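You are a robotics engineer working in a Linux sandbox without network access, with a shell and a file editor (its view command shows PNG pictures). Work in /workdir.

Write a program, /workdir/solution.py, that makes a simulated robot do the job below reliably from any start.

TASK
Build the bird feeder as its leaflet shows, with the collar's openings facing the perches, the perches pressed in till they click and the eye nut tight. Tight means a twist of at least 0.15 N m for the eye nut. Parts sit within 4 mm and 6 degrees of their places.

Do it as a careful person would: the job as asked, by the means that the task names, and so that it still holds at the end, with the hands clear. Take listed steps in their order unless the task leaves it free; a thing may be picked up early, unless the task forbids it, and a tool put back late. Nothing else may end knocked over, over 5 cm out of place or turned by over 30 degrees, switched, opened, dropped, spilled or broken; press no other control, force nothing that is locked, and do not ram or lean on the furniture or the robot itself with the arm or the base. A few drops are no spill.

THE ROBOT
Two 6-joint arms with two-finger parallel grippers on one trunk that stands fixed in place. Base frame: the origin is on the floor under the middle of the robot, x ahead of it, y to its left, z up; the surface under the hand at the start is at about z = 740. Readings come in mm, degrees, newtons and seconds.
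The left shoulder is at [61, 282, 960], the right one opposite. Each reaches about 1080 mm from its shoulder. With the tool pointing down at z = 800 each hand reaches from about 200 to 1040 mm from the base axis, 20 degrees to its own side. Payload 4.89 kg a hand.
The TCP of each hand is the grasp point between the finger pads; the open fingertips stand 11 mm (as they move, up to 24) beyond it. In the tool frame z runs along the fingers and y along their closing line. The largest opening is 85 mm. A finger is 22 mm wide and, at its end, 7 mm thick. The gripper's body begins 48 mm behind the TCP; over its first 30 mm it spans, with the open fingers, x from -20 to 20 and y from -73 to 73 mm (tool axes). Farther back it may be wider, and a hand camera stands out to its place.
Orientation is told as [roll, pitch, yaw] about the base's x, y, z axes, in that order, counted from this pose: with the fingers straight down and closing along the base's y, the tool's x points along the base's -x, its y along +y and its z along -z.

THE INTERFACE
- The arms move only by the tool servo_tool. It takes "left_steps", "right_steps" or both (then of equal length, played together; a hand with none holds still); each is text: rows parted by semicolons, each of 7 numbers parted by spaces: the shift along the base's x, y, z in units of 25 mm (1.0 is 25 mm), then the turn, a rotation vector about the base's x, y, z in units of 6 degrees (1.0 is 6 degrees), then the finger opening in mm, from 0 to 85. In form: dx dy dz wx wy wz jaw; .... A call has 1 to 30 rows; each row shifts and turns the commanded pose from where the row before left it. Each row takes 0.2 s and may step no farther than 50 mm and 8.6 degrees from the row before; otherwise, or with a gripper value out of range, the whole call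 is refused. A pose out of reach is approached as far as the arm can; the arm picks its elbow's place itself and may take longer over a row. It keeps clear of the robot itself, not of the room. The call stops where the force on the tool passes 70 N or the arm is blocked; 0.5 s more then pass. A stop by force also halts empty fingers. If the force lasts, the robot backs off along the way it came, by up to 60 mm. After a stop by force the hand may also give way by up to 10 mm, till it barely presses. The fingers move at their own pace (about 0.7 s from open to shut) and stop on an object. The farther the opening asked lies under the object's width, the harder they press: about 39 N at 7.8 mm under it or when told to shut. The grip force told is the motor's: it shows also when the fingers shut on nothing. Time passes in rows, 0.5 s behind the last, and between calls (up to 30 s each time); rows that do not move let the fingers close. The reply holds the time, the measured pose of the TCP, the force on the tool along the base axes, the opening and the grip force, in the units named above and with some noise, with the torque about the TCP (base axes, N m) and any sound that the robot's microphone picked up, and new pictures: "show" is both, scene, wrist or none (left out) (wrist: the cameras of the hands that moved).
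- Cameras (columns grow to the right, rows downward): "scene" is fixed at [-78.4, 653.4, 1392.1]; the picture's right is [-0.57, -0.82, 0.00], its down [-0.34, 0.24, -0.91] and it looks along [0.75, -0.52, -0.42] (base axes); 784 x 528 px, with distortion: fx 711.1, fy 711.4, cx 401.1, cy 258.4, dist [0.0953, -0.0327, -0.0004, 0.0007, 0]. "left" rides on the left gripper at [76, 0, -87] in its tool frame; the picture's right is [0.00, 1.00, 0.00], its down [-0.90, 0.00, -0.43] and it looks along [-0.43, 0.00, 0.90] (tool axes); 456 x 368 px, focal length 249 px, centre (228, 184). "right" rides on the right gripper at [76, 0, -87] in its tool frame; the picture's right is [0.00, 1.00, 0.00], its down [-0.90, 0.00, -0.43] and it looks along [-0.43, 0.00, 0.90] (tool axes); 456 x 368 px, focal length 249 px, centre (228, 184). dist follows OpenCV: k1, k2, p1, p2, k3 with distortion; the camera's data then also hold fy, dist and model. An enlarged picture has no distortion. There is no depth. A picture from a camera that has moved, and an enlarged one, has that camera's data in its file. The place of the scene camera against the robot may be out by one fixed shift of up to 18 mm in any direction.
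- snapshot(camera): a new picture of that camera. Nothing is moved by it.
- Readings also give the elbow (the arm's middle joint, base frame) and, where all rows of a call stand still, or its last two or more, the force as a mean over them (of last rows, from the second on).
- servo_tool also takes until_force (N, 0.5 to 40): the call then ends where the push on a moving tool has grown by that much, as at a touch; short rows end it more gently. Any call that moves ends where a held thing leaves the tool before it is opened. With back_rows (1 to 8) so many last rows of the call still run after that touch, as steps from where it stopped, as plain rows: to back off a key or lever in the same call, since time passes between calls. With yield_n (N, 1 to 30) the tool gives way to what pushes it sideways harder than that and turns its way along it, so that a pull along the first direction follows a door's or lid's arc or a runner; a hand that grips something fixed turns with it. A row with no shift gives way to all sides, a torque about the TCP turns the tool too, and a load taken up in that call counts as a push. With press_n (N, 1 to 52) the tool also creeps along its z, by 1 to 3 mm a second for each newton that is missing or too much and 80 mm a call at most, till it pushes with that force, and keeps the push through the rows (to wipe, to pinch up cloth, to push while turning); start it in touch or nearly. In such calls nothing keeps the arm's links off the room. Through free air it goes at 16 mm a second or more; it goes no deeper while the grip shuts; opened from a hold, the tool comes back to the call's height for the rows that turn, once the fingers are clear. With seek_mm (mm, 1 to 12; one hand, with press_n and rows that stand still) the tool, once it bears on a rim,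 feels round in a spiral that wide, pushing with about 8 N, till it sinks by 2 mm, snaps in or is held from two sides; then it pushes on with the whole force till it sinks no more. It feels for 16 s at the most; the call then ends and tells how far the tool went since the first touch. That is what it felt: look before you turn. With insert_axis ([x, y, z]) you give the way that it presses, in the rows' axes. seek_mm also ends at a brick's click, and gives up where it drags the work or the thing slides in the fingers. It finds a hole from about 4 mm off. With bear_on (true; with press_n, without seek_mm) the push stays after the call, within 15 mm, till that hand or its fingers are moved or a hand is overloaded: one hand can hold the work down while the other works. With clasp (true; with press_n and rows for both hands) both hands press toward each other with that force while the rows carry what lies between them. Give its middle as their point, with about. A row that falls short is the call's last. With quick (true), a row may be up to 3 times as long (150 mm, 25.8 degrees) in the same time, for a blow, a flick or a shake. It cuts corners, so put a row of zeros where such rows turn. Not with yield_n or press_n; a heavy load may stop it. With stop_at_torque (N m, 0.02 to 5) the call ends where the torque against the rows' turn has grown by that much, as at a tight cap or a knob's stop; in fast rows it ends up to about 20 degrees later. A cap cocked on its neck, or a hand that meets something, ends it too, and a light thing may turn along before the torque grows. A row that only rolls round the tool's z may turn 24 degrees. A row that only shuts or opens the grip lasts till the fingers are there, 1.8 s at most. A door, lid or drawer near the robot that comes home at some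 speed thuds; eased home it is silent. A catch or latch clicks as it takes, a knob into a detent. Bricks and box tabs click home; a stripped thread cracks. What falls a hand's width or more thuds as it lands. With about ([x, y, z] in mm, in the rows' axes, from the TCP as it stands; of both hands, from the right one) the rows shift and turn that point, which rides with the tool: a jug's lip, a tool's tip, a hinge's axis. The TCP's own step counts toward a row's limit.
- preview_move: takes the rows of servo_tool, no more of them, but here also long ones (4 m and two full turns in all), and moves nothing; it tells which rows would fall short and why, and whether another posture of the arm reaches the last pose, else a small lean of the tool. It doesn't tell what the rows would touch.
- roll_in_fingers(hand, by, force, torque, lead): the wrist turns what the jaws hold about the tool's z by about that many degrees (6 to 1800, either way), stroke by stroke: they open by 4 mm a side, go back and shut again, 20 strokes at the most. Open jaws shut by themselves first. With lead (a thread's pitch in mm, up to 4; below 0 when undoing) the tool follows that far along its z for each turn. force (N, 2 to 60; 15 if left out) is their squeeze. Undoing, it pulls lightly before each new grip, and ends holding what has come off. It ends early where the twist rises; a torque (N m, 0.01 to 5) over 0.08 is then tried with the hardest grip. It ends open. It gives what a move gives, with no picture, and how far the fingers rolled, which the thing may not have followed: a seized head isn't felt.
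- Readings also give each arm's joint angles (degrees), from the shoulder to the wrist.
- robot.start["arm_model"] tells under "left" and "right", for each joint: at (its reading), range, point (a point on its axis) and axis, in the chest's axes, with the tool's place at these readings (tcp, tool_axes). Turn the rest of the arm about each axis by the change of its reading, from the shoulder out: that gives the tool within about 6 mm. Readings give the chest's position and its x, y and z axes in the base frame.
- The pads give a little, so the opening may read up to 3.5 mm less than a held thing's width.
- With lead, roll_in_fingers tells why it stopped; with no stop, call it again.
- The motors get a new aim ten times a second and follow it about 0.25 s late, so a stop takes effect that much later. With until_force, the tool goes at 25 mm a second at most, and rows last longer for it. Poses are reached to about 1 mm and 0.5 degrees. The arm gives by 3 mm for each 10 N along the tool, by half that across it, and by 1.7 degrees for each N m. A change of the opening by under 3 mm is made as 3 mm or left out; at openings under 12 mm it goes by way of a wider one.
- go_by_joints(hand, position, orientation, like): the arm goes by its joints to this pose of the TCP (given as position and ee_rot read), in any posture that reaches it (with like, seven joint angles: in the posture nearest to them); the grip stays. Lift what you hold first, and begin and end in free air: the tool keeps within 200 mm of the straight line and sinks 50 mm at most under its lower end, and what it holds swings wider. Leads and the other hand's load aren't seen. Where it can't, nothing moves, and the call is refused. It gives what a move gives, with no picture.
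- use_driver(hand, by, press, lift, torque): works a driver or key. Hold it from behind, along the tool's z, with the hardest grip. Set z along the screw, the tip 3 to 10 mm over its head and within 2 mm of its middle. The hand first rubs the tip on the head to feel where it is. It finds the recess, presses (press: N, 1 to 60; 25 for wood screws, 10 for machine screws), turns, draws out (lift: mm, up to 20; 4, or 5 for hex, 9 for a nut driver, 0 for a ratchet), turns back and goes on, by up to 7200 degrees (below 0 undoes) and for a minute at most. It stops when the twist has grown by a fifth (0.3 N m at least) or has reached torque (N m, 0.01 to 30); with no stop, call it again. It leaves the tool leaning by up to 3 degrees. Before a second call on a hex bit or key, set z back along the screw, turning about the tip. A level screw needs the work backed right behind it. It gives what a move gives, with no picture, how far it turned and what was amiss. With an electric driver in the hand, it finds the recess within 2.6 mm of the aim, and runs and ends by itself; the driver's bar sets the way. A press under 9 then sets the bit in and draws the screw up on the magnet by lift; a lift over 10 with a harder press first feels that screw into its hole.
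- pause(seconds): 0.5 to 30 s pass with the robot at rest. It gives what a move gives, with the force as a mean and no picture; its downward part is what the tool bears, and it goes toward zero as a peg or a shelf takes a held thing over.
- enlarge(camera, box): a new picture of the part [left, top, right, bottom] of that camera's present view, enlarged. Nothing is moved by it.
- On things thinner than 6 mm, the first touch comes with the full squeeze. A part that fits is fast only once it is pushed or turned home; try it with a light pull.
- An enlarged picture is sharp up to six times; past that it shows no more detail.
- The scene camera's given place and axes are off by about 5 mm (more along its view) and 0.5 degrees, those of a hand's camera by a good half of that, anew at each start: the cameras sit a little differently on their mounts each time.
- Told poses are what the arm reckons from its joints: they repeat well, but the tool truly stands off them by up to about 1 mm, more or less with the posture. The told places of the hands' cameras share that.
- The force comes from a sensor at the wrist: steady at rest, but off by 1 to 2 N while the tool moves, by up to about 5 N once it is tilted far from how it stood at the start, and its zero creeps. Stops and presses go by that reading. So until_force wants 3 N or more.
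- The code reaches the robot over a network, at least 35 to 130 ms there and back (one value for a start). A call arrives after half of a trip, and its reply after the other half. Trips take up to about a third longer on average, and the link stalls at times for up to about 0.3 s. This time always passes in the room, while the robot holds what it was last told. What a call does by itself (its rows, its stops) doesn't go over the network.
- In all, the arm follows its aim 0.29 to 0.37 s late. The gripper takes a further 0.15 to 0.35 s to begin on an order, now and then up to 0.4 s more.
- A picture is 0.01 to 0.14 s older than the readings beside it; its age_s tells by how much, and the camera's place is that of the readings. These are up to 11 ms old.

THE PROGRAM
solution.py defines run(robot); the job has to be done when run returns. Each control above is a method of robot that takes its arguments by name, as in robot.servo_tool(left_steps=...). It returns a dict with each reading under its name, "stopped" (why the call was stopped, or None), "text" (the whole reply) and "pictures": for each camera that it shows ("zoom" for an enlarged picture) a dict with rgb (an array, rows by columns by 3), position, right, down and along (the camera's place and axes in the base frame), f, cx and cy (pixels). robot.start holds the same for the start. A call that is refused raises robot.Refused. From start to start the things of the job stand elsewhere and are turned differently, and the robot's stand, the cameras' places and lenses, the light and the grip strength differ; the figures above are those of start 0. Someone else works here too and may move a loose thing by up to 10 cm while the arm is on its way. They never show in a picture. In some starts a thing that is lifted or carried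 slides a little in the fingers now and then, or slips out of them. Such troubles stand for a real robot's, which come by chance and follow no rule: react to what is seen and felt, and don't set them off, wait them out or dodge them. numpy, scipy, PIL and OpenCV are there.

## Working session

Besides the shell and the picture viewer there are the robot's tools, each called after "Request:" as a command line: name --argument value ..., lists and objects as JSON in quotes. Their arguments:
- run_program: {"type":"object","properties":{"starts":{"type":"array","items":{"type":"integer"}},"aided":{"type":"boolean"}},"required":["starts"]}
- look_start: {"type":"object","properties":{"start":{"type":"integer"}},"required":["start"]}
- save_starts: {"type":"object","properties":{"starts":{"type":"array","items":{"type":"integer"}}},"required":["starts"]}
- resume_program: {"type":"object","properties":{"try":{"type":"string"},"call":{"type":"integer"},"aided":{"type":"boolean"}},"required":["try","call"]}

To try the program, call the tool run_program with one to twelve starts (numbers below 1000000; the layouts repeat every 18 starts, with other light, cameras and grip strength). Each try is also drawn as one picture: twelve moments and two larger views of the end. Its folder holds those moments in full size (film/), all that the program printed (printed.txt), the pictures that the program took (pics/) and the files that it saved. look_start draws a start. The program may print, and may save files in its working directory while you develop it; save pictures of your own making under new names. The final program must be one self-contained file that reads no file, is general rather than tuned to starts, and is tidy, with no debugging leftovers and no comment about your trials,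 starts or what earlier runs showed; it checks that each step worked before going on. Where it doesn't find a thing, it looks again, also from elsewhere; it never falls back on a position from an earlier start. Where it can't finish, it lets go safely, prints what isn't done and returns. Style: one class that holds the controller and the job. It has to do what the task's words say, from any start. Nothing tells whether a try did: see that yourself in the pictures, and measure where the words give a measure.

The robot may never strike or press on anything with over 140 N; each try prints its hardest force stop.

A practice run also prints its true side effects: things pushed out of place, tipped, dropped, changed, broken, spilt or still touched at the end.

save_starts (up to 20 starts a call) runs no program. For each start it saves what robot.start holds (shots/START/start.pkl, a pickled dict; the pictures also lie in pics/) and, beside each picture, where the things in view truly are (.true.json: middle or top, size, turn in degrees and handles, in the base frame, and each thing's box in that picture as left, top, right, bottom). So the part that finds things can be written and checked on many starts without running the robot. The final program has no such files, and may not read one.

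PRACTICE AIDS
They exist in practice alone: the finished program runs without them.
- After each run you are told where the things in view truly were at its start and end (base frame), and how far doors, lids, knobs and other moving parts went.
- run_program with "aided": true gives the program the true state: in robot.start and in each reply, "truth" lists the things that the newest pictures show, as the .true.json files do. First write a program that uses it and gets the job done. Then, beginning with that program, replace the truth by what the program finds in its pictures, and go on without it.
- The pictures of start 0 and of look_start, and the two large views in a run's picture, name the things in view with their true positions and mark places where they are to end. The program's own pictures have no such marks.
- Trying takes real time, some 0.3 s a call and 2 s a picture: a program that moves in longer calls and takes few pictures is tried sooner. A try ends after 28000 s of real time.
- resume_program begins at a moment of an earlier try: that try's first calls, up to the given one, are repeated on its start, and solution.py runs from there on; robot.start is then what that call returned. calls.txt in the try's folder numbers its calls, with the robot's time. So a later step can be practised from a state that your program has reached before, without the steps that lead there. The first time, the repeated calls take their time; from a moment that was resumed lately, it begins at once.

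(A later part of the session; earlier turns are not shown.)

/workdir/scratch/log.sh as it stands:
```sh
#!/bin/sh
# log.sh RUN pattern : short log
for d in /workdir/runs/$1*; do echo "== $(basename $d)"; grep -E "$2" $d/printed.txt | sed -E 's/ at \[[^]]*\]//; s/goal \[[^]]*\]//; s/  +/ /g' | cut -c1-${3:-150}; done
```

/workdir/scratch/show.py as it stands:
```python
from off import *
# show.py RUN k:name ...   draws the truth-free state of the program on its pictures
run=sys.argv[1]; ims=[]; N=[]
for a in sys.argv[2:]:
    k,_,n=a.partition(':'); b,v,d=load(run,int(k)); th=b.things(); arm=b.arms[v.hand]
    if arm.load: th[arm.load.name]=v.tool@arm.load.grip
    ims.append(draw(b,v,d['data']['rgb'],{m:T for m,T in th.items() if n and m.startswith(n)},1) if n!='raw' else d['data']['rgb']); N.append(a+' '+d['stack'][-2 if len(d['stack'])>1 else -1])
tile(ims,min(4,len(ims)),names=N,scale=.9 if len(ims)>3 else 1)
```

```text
truly, at the start (base frame, mm): feeder dish middle [833.0, -203.0, 829.0], turned -166.0 degrees; seed cone middle [983.0, -170.0, 754.0], turned -137.0 degrees; port collar middle [842.0, 195.0, 760.0], turned -173.0 degrees; seed tube middle [737.0, -390.0, 790.0], turned -68.0 degrees; tube top middle [959.0, -38.0, 747.0], turned -17.0 degrees; rain roof middle [903.0, -390.0, 758.0], turned -3.0 degrees; perch middle [750.0, 51.0, 764.0], turned 5.0 degrees; perch middle [819.0, 57.0, 764.0], turned 5.0 degrees; eye nut middle [828.0, -62.0, 749.0], turned -163.0 degrees; perch block middle [785.0, 54.0, 748.0], turned -85.0 degrees
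truly, at the end (base frame, mm): feeder dish middle [780.0, -280.0, 829.0], turned -168.0 degrees; seed cone middle [779.0, -280.0, 760.0], turned 137.0 degrees; port collar middle [780.0, -280.0, 766.0], turned -172.0 degrees; seed tube middle [1056.0, -96.0, 25.0], turned 132.0 degrees; tube top middle [980.0, -30.0, 747.0], turned 112.0 degrees; rain roof middle [910.0, -420.0, 758.0], turned -46.0 degrees; perch middle [723.0, -292.0, 768.0], turned -168.0 degrees; perch middle [836.0, -268.0, 768.0], turned -167.0 degrees; eye nut middle [822.0, -261.0, 759.0], turned 7.0 degrees
                                                                                                                                                                                                                                                                                                                                                                                                                                                                                                                                                                                                                                                                                                                                                                                                                                                                                                                                                                                                                                                                                                                                                                                                                                                                                                                                                                                                                                                                                                                                                                                                                                                                                                                                                                                                                                                                             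                                                                                                                                                                                                                                                                                                                                                                                                                                                                                                                                                                                                                                                                                                                     .

start 70: the program ran to its end; ended at 2521 s after 1181 calls; force stops 0; side effects: none; picture: runs/024_start70/film.png
truly, at the start (base frame, mm): feeder dish middle [865.0, -91.0, 829.0], turned 158.0 degrees; seed cone middle [994.0, 63.0, 754.0], turned -169.0 degrees; port collar middle [689.0, -5.0, 760.0], turned 83.0 degrees; seed tube middle [897.0, -247.0, 790.0], turned -77.0 degrees; tube top middle [712.0, 90.0, 747.0], turned -106.0 degrees; rain roof middle [867.0, -389.0, 758.0], turned -86.0 degrees; perch middle [825.0, 184.0, 764.0], turned -18.0 degrees; perch middle [892.0, 163.0, 764.0], turned -18.0 degrees; eye nut middle [872.0, 85.0, 749.0], turned -173.0 degrees; perch block middle [859.0, 173.0, 748.0], turned -108.0 degrees
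truly, at the end (base frame, mm): feeder dish middle [846.0, -94.0, 829.0], turned 157.0 degrees; seed cone middle [847.0, -95.0, 760.0], turned -149.0 degrees; port collar middle [846.0, -94.0, 766.0], turned 158.0 degrees; seed tube middle [947.0, -271.0, 765.0], turned -141.0 degrees; tube top middle [662.0, 160.0, 747.0], turned 60.0 degrees; rain roof middle [867.0, -389.0, 758.0], turned -86.0 degrees; perch middle [793.0, -71.0, 768.0], turned -25.0 degrees; perch middle [900.0, -117.0, 768.0], turned -25.0 degrees; eye nut middle [872.0, 85.0, 749.0], turned -173.0 degrees; perch block middle [860.0, 172.0, 748.0], turned -108.0 degrees
                                                                                                                                                                                                                                                                                                                                                                                                                                                                                                                                                                                                                                                                                                                                                                                                                                                                                                                                                                                                                                                                                                                                                                                                                                                                                                                                                                                                                                                                                                                                                                                                                                                                                                                                                                                                                 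                                                                                                                                                                                                                                                                                                                                                                                                                                                                                                                                                                                                                                                                                                                                                                                 .

start 71: the program ran to its end; ended at 1722 s after 866 calls; force stops 0; side effects: none; picture: runs/024_start71/film.png
truly, at the start (base frame, mm): feeder dish middle [811.0, -187.0, 829.0], turned -102.0 degrees; seed cone middle [986.0, 35.0, 754.0], turned 84.0 degrees; port collar middle [869.0, 160.0, 760.0], turned -76.0 degrees; seed tube middle [994.0, -119.0, 790.0], turned 19.0 degrees; tube top middle [879.0, -39.0, 747.0], turned 124.0 degrees; rain roof middle [817.0, -422.0, 758.0], turned -64.0 degrees; perch middle [780.0, 55.0, 764.0], turned 0.0 degrees; perch middle [850.0, 55.0, 764.0], turned 0.0 degrees; eye nut middle [692.0, 18.0, 749.0], turned 102.0 degrees; perch block middle [815.0, 55.0, 748.0], turned -90.0 degrees
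truly, at the end (base frame, mm): feeder dish middle [813.0, -196.0, 829.0], turned -102.0 degrees; seed cone middle [965.0, -1.0, 753.0], turned -153.0 degrees; port collar middle [813.0, -196.0, 766.0], turned 78.0 degrees; seed tube middle [916.0, -197.0, 775.0], turned 132.0 degrees; tube top middle [870.0, -50.0, 747.0], turned 127.0 degrees; rain roof middle [820.0, -430.0, 758.0], turned -68.0 degrees; perch middle [825.0, -139.0, 768.0], turned 77.0 degrees; perch middle [801.0, -253.0, 768.0], turned -100.0 degrees; eye nut middle [671.0, -220.0, 761.0], turned 28.0 degrees
                                                                                                                                                                                                                                                                                                                                                                                                                                                                                                                                                                                                                                                                                                                                                                                                                                                                                                                                                                                                                                                                                                                                                                                                                                                                                                                                                                                                                                                                                                                                                                                                                                                                                                                                                                                                                                                                                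                                                                                                                                                                                                                                                                                                                                                                                                                                                                                                                                                                                                                                                                                                                  .

start 72: the program ran to its end; ended at 2041 s after 993 calls; force stops 0; side effects: none; picture: runs/024_start72/film.png
truly, at the start (base frame, mm): feeder dish middle [833.0, 2.0, 829.0], turned -15.0 degrees; seed cone middle [974.0, -1.0, 754.0], turned 25.0 degrees; port collar middle [871.0, 288.0, 760.0], turned 53.0 degrees; seed tube middle [685.0, -87.0, 790.0], turned 111.0 degrees; tube top middle [916.0, 159.0, 747.0], turned -160.0 degrees; rain roof middle [866.0, -305.0, 758.0], turned 115.0 degrees; perch middle [731.0, 193.0, 764.0], turned -21.0 degrees; perch middle [797.0, 168.0, 764.0], turned -21.0 degrees; eye nut middle [678.0, 36.0, 749.0], turned 61.0 degrees; perch block middle [764.0, 181.0, 748.0], turned -111.0 degrees
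truly, at the end (base frame, mm): feeder dish middle [838.0, 33.0, 829.0], turned -12.0 degrees; seed cone middle [838.0, 33.0, 760.0], turned -32.0 degrees; port collar middle [838.0, 33.0, 766.0], turned 28.0 degrees; seed tube middle [725.0, -115.0, 765.0], turned 170.0 degrees; tube top middle [722.0, 259.0, 747.0], turned -175.0 degrees; rain roof middle [854.0, -75.0, 759.0], turned 176.0 degrees; perch middle [782.0, 45.0, 768.0], turned 168.0 degrees; perch middle [895.0, 20.0, 768.0], turned -12.0 degrees; eye nut middle [678.0, 36.0, 749.0], turned 61.0 degrees
                                                                                                                                                                                                                                                                                                                                                                                                                                                                                                                                                                                                                                                                                                                                                                                                                                                                                                                                                                                                                                                                                                                                                                                                                                                                                                                                                                                                                                                                                                                                                                                                                                                                                                                                                                                                                                                                                            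                                                                                                                                                                                                                                                                                                                                                                                                                                                                                                                                                                                                                                                                                                      .

start 73: the program ran to its end; ended at 1501 s after 780 calls; force stops 0; side effects: none; picture: runs/024_start73/film.png
truly, at the start (base frame, mm): feeder dish middle [836.0, -224.0, 829.0], turned -104.0 degrees; seed cone middle [688.0, -207.0, 754.0], turned 86.0 degrees; port collar middle [730.0, -67.0, 760.0], turned 135.0 degrees; seed tube middle [978.0, -291.0, 790.0], turned -159.0 degrees; tube top middle [752.0, 92.0, 747.0], turned -49.0 degrees; rain roof middle [796.0, -480.0, 758.0], turned 153.0 degrees; perch middle [872.0, -28.0, 764.0], turned 14.0 degrees; perch middle [940.0, -10.0, 764.0], turned 14.0 degrees; eye nut middle [664.0, 27.0, 749.0], turned -18.0 degrees
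truly, at the end (base frame, mm): feeder dish middle [842.0, -227.0, 829.0], turned -107.0 degrees; port collar middle [842.0, -226.0, 766.0], turned 71.0 degrees; seed tube middle [842.0, -225.0, 824.0], turned 152.0 degrees; tube top middle [841.0, -226.0, 873.0], turned -53.0 degrees; rain roof middle [820.0, -308.0, 783.0], turned 156.0 degrees; perch middle [858.0, -171.0, 768.0], turned -108.0 degrees; eye nut middle [751.0, -440.0, 761.0], turned 2.0 degrees
                                                                                                                                                                                                                                                                                                                                                                                                                                                                                                                                                                                                                                                                                                                                                                                                                                                                                                                                                                                                                                                                                                                                                                                                                                                                                                                                                                                                                                                                                                                                                                                                                                                                                                                                                                                                                                                                                                                                                                                                        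                                                                                                                                                                                                                                                                                                                                                                                                                                                                                                                                                                                          .

start 74: the program ran to its end; ended at 1833 s after 942 calls; force stops 0; side effects: sf ports on the floor; sf lid on the floor; picture: runs/024_start74/film.png
truly, at the start (base frame, mm): feeder dish middle [856.0, -78.0, 829.0], turned -50.0 degrees; seed cone middle [798.0, 95.0, 754.0], turned 32.0 degrees; port collar middle [688.0, 24.0, 760.0], turned -164.0 degrees; seed tube middle [1022.0, -116.0, 790.0], turned -91.0 degrees; tube top middle [995.0, 106.0, 747.0], turned -87.0 degrees; rain roof middle [834.0, -386.0, 758.0], turned 74.0 degrees; perch middle [760.0, 221.0, 764.0], turned -37.0 degrees; perch middle [816.0, 180.0, 764.0], turned -37.0 degrees; eye nut middle [714.0, -221.0, 749.0], turned 8.0 degrees; perch block middle [788.0, 200.0, 748.0], turned -127.0 degrees
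truly, at the end (base frame, mm): feeder dish middle [852.0, -91.0, 829.0], turned -51.0 degrees; seed cone middle [851.0, -90.0, 760.0], turned 91.0 degrees; port collar middle [367.0, 1417.0, 29.0], turned -12.0 degrees; seed tube middle [750.0, 119.0, 790.0], turned -96.0 degrees; rain roof middle [840.0, -360.0, 758.0], turned 68.0 degrees; perch middle [815.0, -46.0, 768.0], turned -50.0 degrees; perch middle [888.0, -136.0, 768.0], turned 129.0 degrees; eye nut middle [758.0, -231.0, 761.0], turned -174.0 degrees
                                                                                                                                                                                                                                                                                                                                                                                                                                                                                                                                                                                                                                                                                                                                                                                                                                                                                                                                                                                                                                                                                                                                                                                                                                                                                                                                                                                                                                                                                                                                                                                                                                                                                                                                                                                                                                                                                                                                                 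                                                                                                                                                                                                                                                                                                                                                                                                                                                                                                                                                                                                                                                 .

start 75: the program ran to its end; ended at 2379 s after 1111 calls; force stops 0; side effects: none; picture: runs/024_start75/film.png
truly, at the start (base frame, mm): feeder dish middle [881.0, -103.0, 829.0], turned 121.0 degrees; seed cone middle [825.0, 60.0, 754.0], turned 33.0 degrees; port collar middle [697.0, 136.0, 760.0], turned 61.0 degrees; seed tube middle [723.0, -45.0, 790.0], turned 155.0 degrees; tube top middle [968.0, 101.0, 747.0], turned 4.0 degrees; rain roof middle [764.0, -335.0, 758.0], turned -61.0 degrees; perch middle [799.0, 154.0, 764.0], turned -6.0 degrees; perch middle [868.0, 147.0, 764.0], turned -6.0 degrees; eye nut middle [667.0, -203.0, 748.0], turned -87.0 degrees; perch block middle [833.0, 150.0, 748.0], turned -96.0 degrees; fountain top middle [775.0, -635.0, 750.0], turned 0.0 degrees
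truly, at the end (base frame, mm): 
                                                                                                                                                                                                                                                                                                                                                                                                                                                                                                                                                                                                                                                                                                                                                                                                                                                                                                                                                                                                                                                                                                                                                                                                                                                                                                                                                                                                                                                                                                                                                                                                                                                                                                                                                                                                                                                                                                                                                                                                                                                                                                                                                                                                                                                                                                                                                                                                                                                           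                                                                                                                                       .

start 76: the program ran to its end; ended at 1901 s after 978 calls; force stops 0; side effects: sf lid on the floor; picture: runs/024_start76/film.png
truly, at the start (base frame, mm): feeder dish middle [882.0, -114.0, 829.0], turned 22.0 degrees; seed cone middle [778.0, 136.0, 754.0], turned -111.0 degrees; port collar middle [697.0, 26.0, 760.0], turned -103.0 degrees; seed tube middle [949.0, -299.0, 790.0], turned 164.0 degrees; tube top middle [692.0, 161.0, 747.0], turned 22.0 degrees; rain roof middle [780.0, -494.0, 758.0], turned 12.0 degrees; perch middle [795.0, 48.0, 764.0], turned 5.0 degrees; perch middle [865.0, 54.0, 764.0], turned 5.0 degrees; eye nut middle [768.0, -283.0, 749.0], turned -37.0 degrees; perch block middle [830.0, 51.0, 748.0], turned -85.0 degrees
truly, at the end (base frame, mm): 
                                                                                                                                                                                                                                                                                                                                                                                                                                                                                                                                                                                                                                                                                                                                                                                                                                                                                                                                                                                                                                                                                                                                                                                                                                                                                                                                                                                                                                                                              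                                                                                                                                                                                                                                                                                                                                                                                                                                                                                                                                                                                                                                                                                                                                                                                                                                                                                                                                                                                                                                                                                                                    .

start 77: the program ran to its end; ended at 1923 s after 1007 calls; force stops 0; side effects: none; picture: runs/024_start77/film.png
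truly, at the start (base frame, mm): feeder dish middle [855.0, -90.0, 829.0], turned -90.0 degrees; seed cone middle [697.0, 37.0, 754.0], turned -18.0 degrees; port collar middle [884.0, 96.0, 760.0], turned 22.0 degrees; seed tube middle [989.0, -202.0, 790.0], turned -135.0 degrees; tube top middle [979.0, 88.0, 747.0], turned -77.0 degrees; rain roof middle [887.0, -343.0, 758.0], turned 43.0 degrees; perch middle [857.0, 195.0, 764.0], turned 8.0 degrees; perch middle [926.0, 204.0, 764.0], turned 8.0 degrees; eye nut middle [769.0, -251.0, 749.0], turned 15.0 degrees; perch block middle [891.0, 199.0, 748.0], turned -82.0 degrees
truly, at the end (base frame, mm): feeder dish middle [856.0, -91.0, 829.0], turned -89.0 degrees; seed cone middle [856.0, -91.0, 760.0], turned -11.0 degrees; port collar middle [857.0, -91.0, 766.0], turned 91.0 degrees; seed tube middle [857.0, -91.0, 824.0], turned 86.0 degrees; rain roof middle [857.0, -91.0, 889.0], turned 39.0 degrees; perch middle [855.0, -33.0, 768.0], turned -90.0 degrees; perch middle [857.0, -149.0, 768.0], turned -89.0 degrees; eye nut middle [856.0, -91.0, 929.0], turned 19.0 degrees
                                                                                                                                                                                                                                                                                                                                                                                                                                                                                                                                                                                                                                                                                                                                                                                                                                                                                                                                                                                                                                                                                                                                                                                                                                                                                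                                                                                                                                                                                                                                                                                                                                                                                                                                                                                                                                                                                                                                                                                                                                                                                                                                                                                                                                                                                                                                                                                                                                                                                                                                                                                                                  .
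```

```bash
cd /workdir/scratch; ./log.sh 024 'RESULT.*FAILED|BUG|OUT OF|real time' 140; cat ../runs/024*/printed.txt | grep RESULT | awk '{n=$2; s=($2=="perch")?$4:$3; if($2=="perch")n=n $3; print n,s}' | sort | uniq -c
```

```text
== 024_start66
RESULT cone FAILED [([822.0, -230.0, 761.0], 3, 52)] pics 19-60 168s
RESULT perch 1 FAILED [([837.0, -133.0, 764.0], 0, 60), ([859.0, 59.0, 764.0], 0, 249)] pics 97-131 246s
RESULT perch 2 FAILED [([765.0, -399.0, 747.0], 90, 228)] pics 131-172 255s
RESULT tube FAILED [([742.0, -192.0, 774.0], 102, 112)] pics 172-207 126s
RESULT nut FAILED [([839.0, -188.0, 806.0], 18, 20)] pics 428-482 301s
real time 3584
== 024_start67
RESULT cone FAILED [([639.0, 339.0, 13.0], 112, 509)] pics 24-117 473s
OUT OF REAL TIME
real time 3601
== 024_start68
RESULT cone FAILED [([756.0, 81.0, 753.0], 112, 94)] pics 24-90 482s
OUT OF REAL TIME
real time 3613
== 024_start69
RESULT tube FAILED [([1056.0, -96.0, 25.0], 90, 264)] pics 181-215 132s
RESULT nut FAILED [([822.0, -261.0, 759.0], 90, 45)] pics 248-294 313s
real time 2571
== 024_start70
RESULT tube FAILED [([947.0, -271.0, 765.0], 90, 204)] pics 155-189 133s
OUT OF REAL TIME
real time 3603
== 024_start71
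RESULT cone FAILED [([960.0, -4.0, 753.0], 112, 237)] pics 19-69 332s
RESULT tube FAILED [([910.0, -191.0, 776.0], 104, 99)] pics 174-207 135s
real time 2518
== 024_start72
RESULT tube FAILED [([766.0, -119.0, 765.0], 90, 159)] pics 185-218 127s
RESULT top FAILED [([882.0, 121.0, 756.0], 159, 97)] pics 218-279 460s
RESULT roof FAILED [([858.0, -88.0, 762.0], 145, 122)] pics 279-311 222s
RESULT nut FAILED undropped pics 311-323 31s
real time 3048
== 024_start73
RESULT roof FAILED [([820.0, -308.0, 783.0], 26, 81)] pics 182-215 162s
real time 2235
== 024_start74
RESULT collar FAILED [([367.0, 1417.0, 29.0], 88, 1583)] pics 39-114 500s
RESULT top FAILED None pics 221-274 246s
real time 2765
== 024_start75
RESULT tube FAILED [([707.0, -80.0, 765.0], 90, 180)] pics 151-185 131s
OUT OF REAL TIME
real time 3622
== 024_start76
RESULT cone FAILED [([770.0, 84.0, 753.0], 112, 224)] pics 24-83 408s
RESULT top FAILED None pics 215-268 233s
RESULT nut FAILED None pics 288-332 204s
real time 2632
== 024_start77
real time 2679
      1 collar FAILED
     11 collar OK
      5 cone FAILED
      7 cone OK
      4 nut FAILED
      4 nut OK
      1 perch1 FAILED
     11 perch1 OK
      1 perch2 FAILED
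     11 perch2 OK
      2 roof FAILED
      6 roof OK
      3 top FAILED
      5 top OK
      6 tube FAILED
      6 tube OK
```

```bash
cd /workdir/scratch; cat > seg.sh <<'EOF'
#!/bin/bash
# seg.sh RUN START "from" "to" [first] [count] [width]
echo "== $2 $4"; awk -v a="$3" -v n="RESULT $4" 'index($0,a){p=1} p{print} p&&index($0,n){exit}' /workdir/runs/$1_start$2/printed.txt | grep -E 'DROPPED|LANDED|Trouble|EXAMINED|TAKE|SLID|GRIP|lower|INSPECT|survey|BUG' | sed -E 's/  +/ /g; s/GRIP \[([^,]*,[^,]*,[^,]*)[^]]*\]/GRIP [\1]/; s/ call [0-9]+ t .*//; s/dyaw [^ ]* //' | cut -c1-${7:-125} | tail -n +${5:-1} | head -${6:-12}
EOF
chmod +x seg.sh; for s in 66 70 71 72 75; do ./seg.sh 024 $s "DROPPED tube" tube 3 4; done; for s in 66 67 68 71 76; do ./seg.sh 024 $s "DROPPED cone" cone 3 13; done
```

```text
== 66 tube
LANDED tube [([742.0, -192.0, 774.0], 102, 112)]
 INSPECT right [-0.1 0. 43.1] rel yaw -89.8 tube at [ 854.3 -188.1 832.8] yaw 0.0 tilt 0.9 ERR [112.3 3.9 58.8] truetilt 102
TAKE tube right cost 2.7 [ 0. -38. -0.] goal [ 854.9 -188.7 773.7]
Trouble: the fingers did not get hold of the tube.
== 70 tube
LANDED tube [([947.0, -271.0, 765.0], 90, 204)]
 INSPECT right [ 0.7 -0.1 42.6] rel yaw 22.8 tube at [847.8 -91.8 832.4] yaw -0.0 tilt 0.9 ERR [-99.2 179.2 67.4] truetilt 90
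TAKE tube right cost 2.8 [ 0. -38. 15.] goal [848.5 -92. 773.8]
Trouble: the fingers did not get hold of the tube.
== 71 tube
LANDED tube [([910.0, -191.0, 776.0], 104, 99)]
 INSPECT right [ 0.7 0.3 43.2] rel yaw 87.9 tube at [ 811.1 -188.5 833.4] yaw -15.0 tilt 1.3 ERR [-98.9 2.5 57.4] truetilt 10
TAKE tube right cost 2.7 [ 0. -38. -0.] goal [ 810.4 -187.6 774.2]
Trouble: the fingers did not get hold of the tube.
== 72 tube
LANDED tube [([766.0, -119.0, 765.0], 90, 159)]
 INSPECT left [ 2.5 1.2 37.4] rel yaw 12.5 tube at [835.8 28.2 827.5] yaw -0.0 tilt 2.8 ERR [ 69.8 147.2 62.5] truetilt 90
TAKE tube left cost 2.7 [ 0. -45. -15.] goal [838.2 27.7 774.2]
Trouble: the fingers did not get hold of the tube.
== 75 tube
LANDED tube [([707.0, -80.0, 765.0], 90, 180)]
 INSPECT right [-0.3 -0.2 44.1] rel yaw 59.5 tube at [ 870.9 -157.5 834.1] yaw -0.0 tilt 0.9 ERR [163.9 -77.5 69.1] truetilt 
TAKE tube right cost 2.6 [ 0. -38. 15.] goal [ 870.3 -156.9 774. ]
Trouble: the fingers did not get hold of the tube.
== 66 cone
LANDED cone [([822.0, -230.0, 761.0], 3, 52)]
Trouble: the cone is not in its place.
 v034 EXAMINED 0.94 rest 0 17s cone at [ 822.3 -228.7 760.4] yaw 0.4 tilt 2.6 ERR [ 0.3 1.3 -0.6] truetilt 3
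TAKE cone right cost 3.5 [ -0. -38. 60.] goal [ 740. -120. 740.]
Trouble: the cone is not where it was.
 v042 EXAMINED 0.93 rest 0 25s cone at [ 822.2 -228.8 760.6] yaw 4.6 tilt 2.7 ERR [ 0.2 1.2 -0.4] truetilt 3
TAKE cone right cost 3.4 [ -0. -38. 60.] goal [ 740. -120. 740.]
Trouble: the cone is not where it was.
 v050 EXAMINED 0.95 rest 0 13s cone at [ 822.4 -228.7 760.3] yaw -118.7 tilt 2.6 ERR [ 0.4 1.3 -0.7] truetilt 3
TAKE cone right cost 3.5 [ -0. -38. 60.] goal [ 740. -120. 740.]
Trouble: the cone is not where it was.
 v058 EXAMINED 0.95 rest 0 14s cone at [ 822.2 -228.5 760.8] yaw 118.6 tilt 2.7 ERR [ 0.2 1.5 -0.2] truetilt 3
TAKE cone right cost 3.5 [ -0. -38. 60.] goal [ 740. -120. 740.]
== 67 cone
LANDED cone [([639.0, 339.0, 13.0], 112, 509)]
survey dish(859,-120)U cone(681,35)L collar(709,-123)U perch 1(781,127)U perch 2(717,158)U tube(748,-210)U top(880,93)U roof(
survey dish(859,-118)U cone(680,33)U collar(709,-122)U perch 1(779,125)U perch 2(723,166)U tube(748,-210)U top(882,93)U roof(
 v049 EXAMINED 0.40 rest 0 18s cone at [673.4 36.7 752. ] yaw 162.9 tilt 87.3 ERR [ 34.4 -302.3 739. ] truetilt 112
Trouble: the cone does not look as expected.
survey dish(859,-118)U cone(678,37)U collar(709,-119)U perch 1(717,152)U perch 2(781,127)U tube(748,-210)U top(881,94)U roof(
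 v062 EXAMINED 0.35 rest 0 19s cone at [680.6 39.1 755.6] yaw -20.6 tilt 56.1 ERR [ 41.6 -299.9 742.6] truetilt 112
Trouble: the cone does not look as expected.
survey dish(859,-119)U cone(678,35)U collar(709,-122)U perch 1(781,123)U perch 2(717,147)U tube(748,-210)U top(880,93)U roof(
 v075 EXAMINED 0.33 rest 1 23s cone at [677.4 41.6 754.9] yaw -156.9 tilt 117.3 ERR [ 38.4 -297.4 741.9] truetilt 112
Trouble: the cone does not look as expected.
survey dish(858,-119)U cone(681,35)L collar(710,-124)U perch 1(780,127)U perch 2(718,159)U tube(747,-209)U top(882,94)U roof(
survey dish(859,-120)U cone(680,32)L collar(861,69)L perch 1(781,121)U perch 2(721,163)U tube(747,-211)U top(881,94)U roof(92
== 68 cone
LANDED cone [([756.0, 81.0, 753.0], 112, 94)]
 v034 EXAMINED 0.98 rest 1 17s cone at [756. 79.8 752.6] yaw 57.2 tilt 112.1 ERR [-0. -1.2 -0.4] truetilt 112
 v039 EXAMINED 0.99 rest 1 16s cone at [755.9 80.8 752.4] yaw 56.6 tilt 111.8 ERR [-0.1 -0.2 -0.6] truetilt 112
Trouble: the arms find no way to fit the cone.
 v046 EXAMINED 0.96 rest 1 18s cone at [756.1 79.8 752.6] yaw 57.4 tilt 111.5 ERR [ 0.1 -1.2 -0.4] truetilt 112
 v051 EXAMINED 0.98 rest 1 24s cone at [755.6 80.5 753. ] yaw 56.6 tilt 111.9 ERR [-0.4 -0.5 -0. ] truetilt 112
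Trouble: the arms find no way to fit the cone.
 v058 EXAMINED 0.98 rest 1 27s cone at [756. 79.8 752. ] yaw 57.0 tilt 111.7 ERR [ 0. -1.2 -1. ] truetilt 112
 v063 EXAMINED 0.99 rest 1 24s cone at [755.9 80.7 752.5] yaw 56.6 tilt 111.8 ERR [-0.1 -0.3 -0.5] truetilt 112
TAKE top left cost 1.5 [ 0. -25. -15.] goal [ 750. -100. 740.]
 v067 GRIP [0.99] gap 58.0 top at [719.7 115.5 762.3] yaw -0.0 tilt 0.1 ERR [ 0.7 -0.5 -1.7] truetilt 0
 lower [745. -98.7] short -2.1 [ 0.9 -0.8 1.5]
 v072 EXAMINED 0.98 rest 1 23s cone at [756. 80.5 752.3] yaw 56.7 tilt 111.8 ERR [ 0. -0.5 -0.7] truetilt 112
== 71 cone
LANDED cone [([960.0, -4.0, 753.0], 112, 237)]
 v029 EXAMINED 0.96 rest 1 22s cone at [960.1 -5.6 752. ] yaw -107.9 tilt 111.8 ERR [ 0.1 -1.6 -1. ] truetilt 112
 v034 EXAMINED 0.98 rest 1 12s cone at [959.3 -4.6 752.4] yaw -108.3 tilt 111.7 ERR [-0.7 -0.6 -0.6] truetilt 112
TAKE cone right cost 23.2 [-22.8 -35. 77.6] goal [750. -50. 740.]
Trouble: the fingers did not get hold of the cone.
 v042 EXAMINED 0.94 rest 1 15s cone at [964.2 -2.4 751.9] yaw -104.5 tilt 111.9 ERR [-0.8 -1.4 -1.1] truetilt 112
 v047 EXAMINED 0.96 rest 1 18s cone at [963.7 -1.6 751.8] yaw -104.5 tilt 112.2 ERR [-1.3 -0.6 -1.2] truetilt 112
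Trouble: the arms find no way to fit the cone.
 v054 EXAMINED 0.98 rest 1 21s cone at [963.8 -1.8 752. ] yaw -104.6 tilt 112.0 ERR [-1.2 -0.8 -1. ] truetilt 112
Trouble: the arms find no way to fit the cone.
 v061 EXAMINED 0.97 rest 1 28s cone at [963.4 -1.8 752.3] yaw -104.7 tilt 112.1 ERR [-1.6 -0.8 -0.7] truetilt 112
Trouble: the arms find no way to fit the cone.
 v068 EXAMINED 0.99 rest 1 20s cone at [963.2 -1.3 752.7] yaw -105.0 tilt 111.4 ERR [-1.8 -0.3 -0.3] truetilt 112
== 76 cone
LANDED cone [([770.0, 84.0, 753.0], 112, 224)]
 v034 EXAMINED 0.95 rest 1 12s cone at [770.2 84.2 751.9] yaw -12.0 tilt 111.5 ERR [ 0.2 0.2 -1.1] truetilt 112
 v039 EXAMINED 0.91 rest 1 13s cone at [770.2 82.9 752.2] yaw -11.9 tilt 111.2 ERR [ 0.2 -1.1 -0.8] truetilt 112
TAKE cone right cost 19.9 [ 22.3 32.7 -171.9] goal [732.5 -76.6 759.7]
Trouble: the fingers did not get hold of the cone.
 v047 EXAMINED 0.92 rest 1 22s cone at [770.4 84.2 751.8] yaw -12.1 tilt 111.3 ERR [ 0.4 0.2 -1.2] truetilt 112
TAKE cone left cost 19.7 [-22.2 -32.7 8. ] goal [ 716.5 -118.8 759.7]
Trouble: the fingers met something on the way to the cone.
 v055 EXAMINED 0.89 rest 1 20s cone at [770.4 83.2 751.9] yaw -12.0 tilt 111.2 ERR [ 0.4 -0.8 -1.1] truetilt 112
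TAKE cone right cost 20.1 [ 19.6 17.8 -178.3] goal [733. -80. 759.7]
Trouble: the fingers did not get hold of the cone.
 v063 EXAMINED 0.89 rest 1 25s cone at [770.4 84.1 752.1] yaw -11.9 tilt 111.2 ERR [ 0.4 0.1 -0.9] truetilt 112
 v068 EXAMINED 0.93 rest 1 20s cone at [770.3 82.7 752.4] yaw -11.8 tilt 111.6 ERR [ 0.3 -1.3 -0.6] truetilt 112
```

```bash
cd /workdir/scratch; ./seg.sh 024 66 "DROPPED perch 1" "perch 1" 2 14;  ./seg.sh 024 66 "DROPPED perch 2" "perch 2" 2 8; ./seg.sh 024 72 "DROPPED top" top 3 14;  ./seg.sh 024 72 "DROPPED roof" roof 3 5; ./seg.sh 024 73 "DROPPED roof" roof 3 6; ./seg.sh 024 69 "DROPPED nut" nut 3 7;  ./seg.sh 024 76 "DROPPED nut" nut 1 5; python3 show.py 024_start66 35:cone 43:cone 34:raw; cp a.png b.png; python3 show.py 024_start73 190:raw 191:raw 192:raw 193:roof
```

```text
== 66 perch 1
Trouble: the perch 1 slipped out of the fingers.
LANDED perch 1 [([837.0, -133.0, 764.0], 0, 60), ([859.0, 59.0, 764.0], 0, 249)]
Trouble: the perch 1 is not in its place.
 v112 EXAMINED 0.87 rest 1 63s perch at [ 837.6 -131.7 762.2] yaw 110.8 tilt 0.1 ERR [ 0.6 1.3 -1.8] truetilt 0
Trouble: the arms find no way to fit the perch 1.
 v118 EXAMINED 0.90 rest 1 64s perch at [ 837.4 -131.9 763. ] yaw -68.3 tilt 0.0 ERR [ 0.4 1.1 -1. ] truetilt 0
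Trouble: the arms find no way to fit the perch 1.
 v124 EXAMINED 0.92 rest 1 58s perch at [ 837.5 -131.8 762.4] yaw -69.5 tilt 0.1 ERR [ 0.5 1.2 -1.6] truetilt 0
Trouble: the arms find no way to fit the perch 1.
 v130 EXAMINED 0.92 rest 1 61s perch at [ 837.3 -131.7 762.7] yaw -68.9 tilt 0.1 ERR [ 0.3 1.3 -1.3] truetilt 0
Trouble: the arms find no way to fit the perch 1.
== 66 perch 2
Trouble: the perch 2 slipped out of the fingers.
LANDED perch 2 [([765.0, -399.0, 747.0], 90, 228)]
Trouble: the perch 2 is not in its place.
 v147 EXAMINED 0.37 rest 0 44s perch at [ 832.4 -190.2 803. ] yaw 146.9 tilt 79.1 ERR [ -4.6 -57.2 39. ] truetilt 0
Trouble: the perch 2 does not look as expected.
survey dish(854,-189)U cone(821,-236)U perch 1(777,-410)L perch 2(839,-133)U tube(708,-196)U top(873,-32)U roof(876,-408)U nu
 v159 EXAMINED 0.88 rest 1 56s perch at [ 837.3 -132. 762.9] yaw -69.5 tilt 0.0 ERR [ 0.3 1. -1.1] truetilt 0
Trouble: the arms find no way to fit the perch 2.
== 72 top
LANDED top [([882.0, 121.0, 756.0], 159, 97)]
 v228 EXAMINED 0.96 rest 0 21s top at [881.7 121.9 755.3] yaw 117.2 tilt 160.2 ERR [-0.3 0.9 -0.7] truetilt 159
TAKE top left cost 19.8 [ -7. -18.8 -90.9] goal [752.4 240. 766.9]
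 v230 GRIP [0.9] gap 58.0 top at [880.8 122.1 773.2] yaw 117.2 tilt 160.2 ERR [-0.2 1.1 -0.8] truetilt 159
 lower [756.7 241.7] short 2.8 [ 1.1 -0.5 1. ]
 v235 EXAMINED 0.95 rest 0 19s top at [751.8 252.6 746.3] yaw 71.0 tilt 179.9 ERR [-0.2 1.6 -0.7] truetilt 180
TAKE top left cost 7.7 [ -0. -44. 30.] goal [756.1 243.5 769. ]
Trouble: the fingers met something on the way to the top.
 v242 EXAMINED 0.97 rest 0 16s top at [751.8 252.5 746.4] yaw -0.2 tilt 179.8 ERR [-0.2 1.5 -0.6] truetilt 180
TAKE top left cost 7.8 [ 0. -44. -0.] goal [756.1 243.5 769. ]
Trouble: the fingers met something on the way to the top.
 v249 EXAMINED 0.97 rest 0 11s top at [752.1 252.4 746. ] yaw 3.1 tilt 179.6 ERR [ 0.1 1.4 -1. ] truetilt 180
TAKE top left cost 8.2 [ 0. -44. -30.] goal [756.1 243.5 769. ]
Trouble: the fingers met something on the way to the top.
== 72 roof
LANDED roof [([858.0, -88.0, 762.0], 145, 122)]
 v290 EXAMINED 0.94 rest 0 18s roof at [857.9 -86.3 761.3] yaw 82.0 tilt 144.7 ERR [-0.1 1.7 -0.7] truetilt 145
 v295 EXAMINED 0.91 rest 0 10s roof at [856.8 -87. 761.1] yaw 82.9 tilt 144.7 ERR [-1.2 1. -0.9] truetilt 145
TAKE roof right cost 11.5 [ 0. 20. -71.6] goal [ 770.7 -290. 782.2]
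Trouble: the fingers met something on the way to the roof.
== 73 roof
LANDED roof [([820.0, -308.0, 783.0], 26, 81)]
Trouble: the dish is not where it was.
Trouble: the roof is not in its place.
 v208 EXAMINED 0.97 rest 0 30s roof at [ 823.7 -294.5 751.7] yaw 71.6 tilt 153.8 ERR [ 3.7 13.5 -31.3] truetilt 26
Trouble: the arms find no way to fit the roof.
 v214 EXAMINED 0.89 rest 0 21s roof at [ 823.7 -294.5 751.9] yaw 73.5 tilt 153.7 ERR [ 3.7 13.5 -31.1] truetilt 26
== 69 nut
LANDED nut [([822.0, -261.0, 759.0], 90, 45)]
 v263 EXAMINED 0.45 rest 0 55s nut at [ 832. -272.4 737.7] yaw -80.8 tilt 88.8 ERR [ 10. -11.4 -21.3] truetilt 90
Trouble: the arms find no way to fit the nut.
 v269 EXAMINED 0.39 rest 0 56s nut at [ 812.9 -242.3 777.3] yaw -33.6 tilt 104.5 ERR [-9.1 18.7 18.3] truetilt 90
Trouble: the nut does not look as expected.
survey dish(780,-278)U top(980,-27)U roof(908,-419)U nut(823,-260)U 567
 v281 EXAMINED 0.89 rest 0 54s nut at [ 821.8 -259.9 756.6] yaw -90.7 tilt 93.4 ERR [-0.2 1.1 -2.4] truetilt 90
== 76 nut
DROPPED nut from [ 766.7 -277.6 738.8] tool at [859.4, -121.8, 985.2] dish [ 859.4 -121.5]
Trouble: the nut slipped out of the fingers.
 v303 EXAMINED 0.40 rest 0 50s nut at [ 852.2 -132.7 763. ] yaw -0.4 tilt 9.7
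Trouble: the nut does not look as expected.
survey dish(859,-121)U cone(762,95)L roof(709,-53)U 351
```

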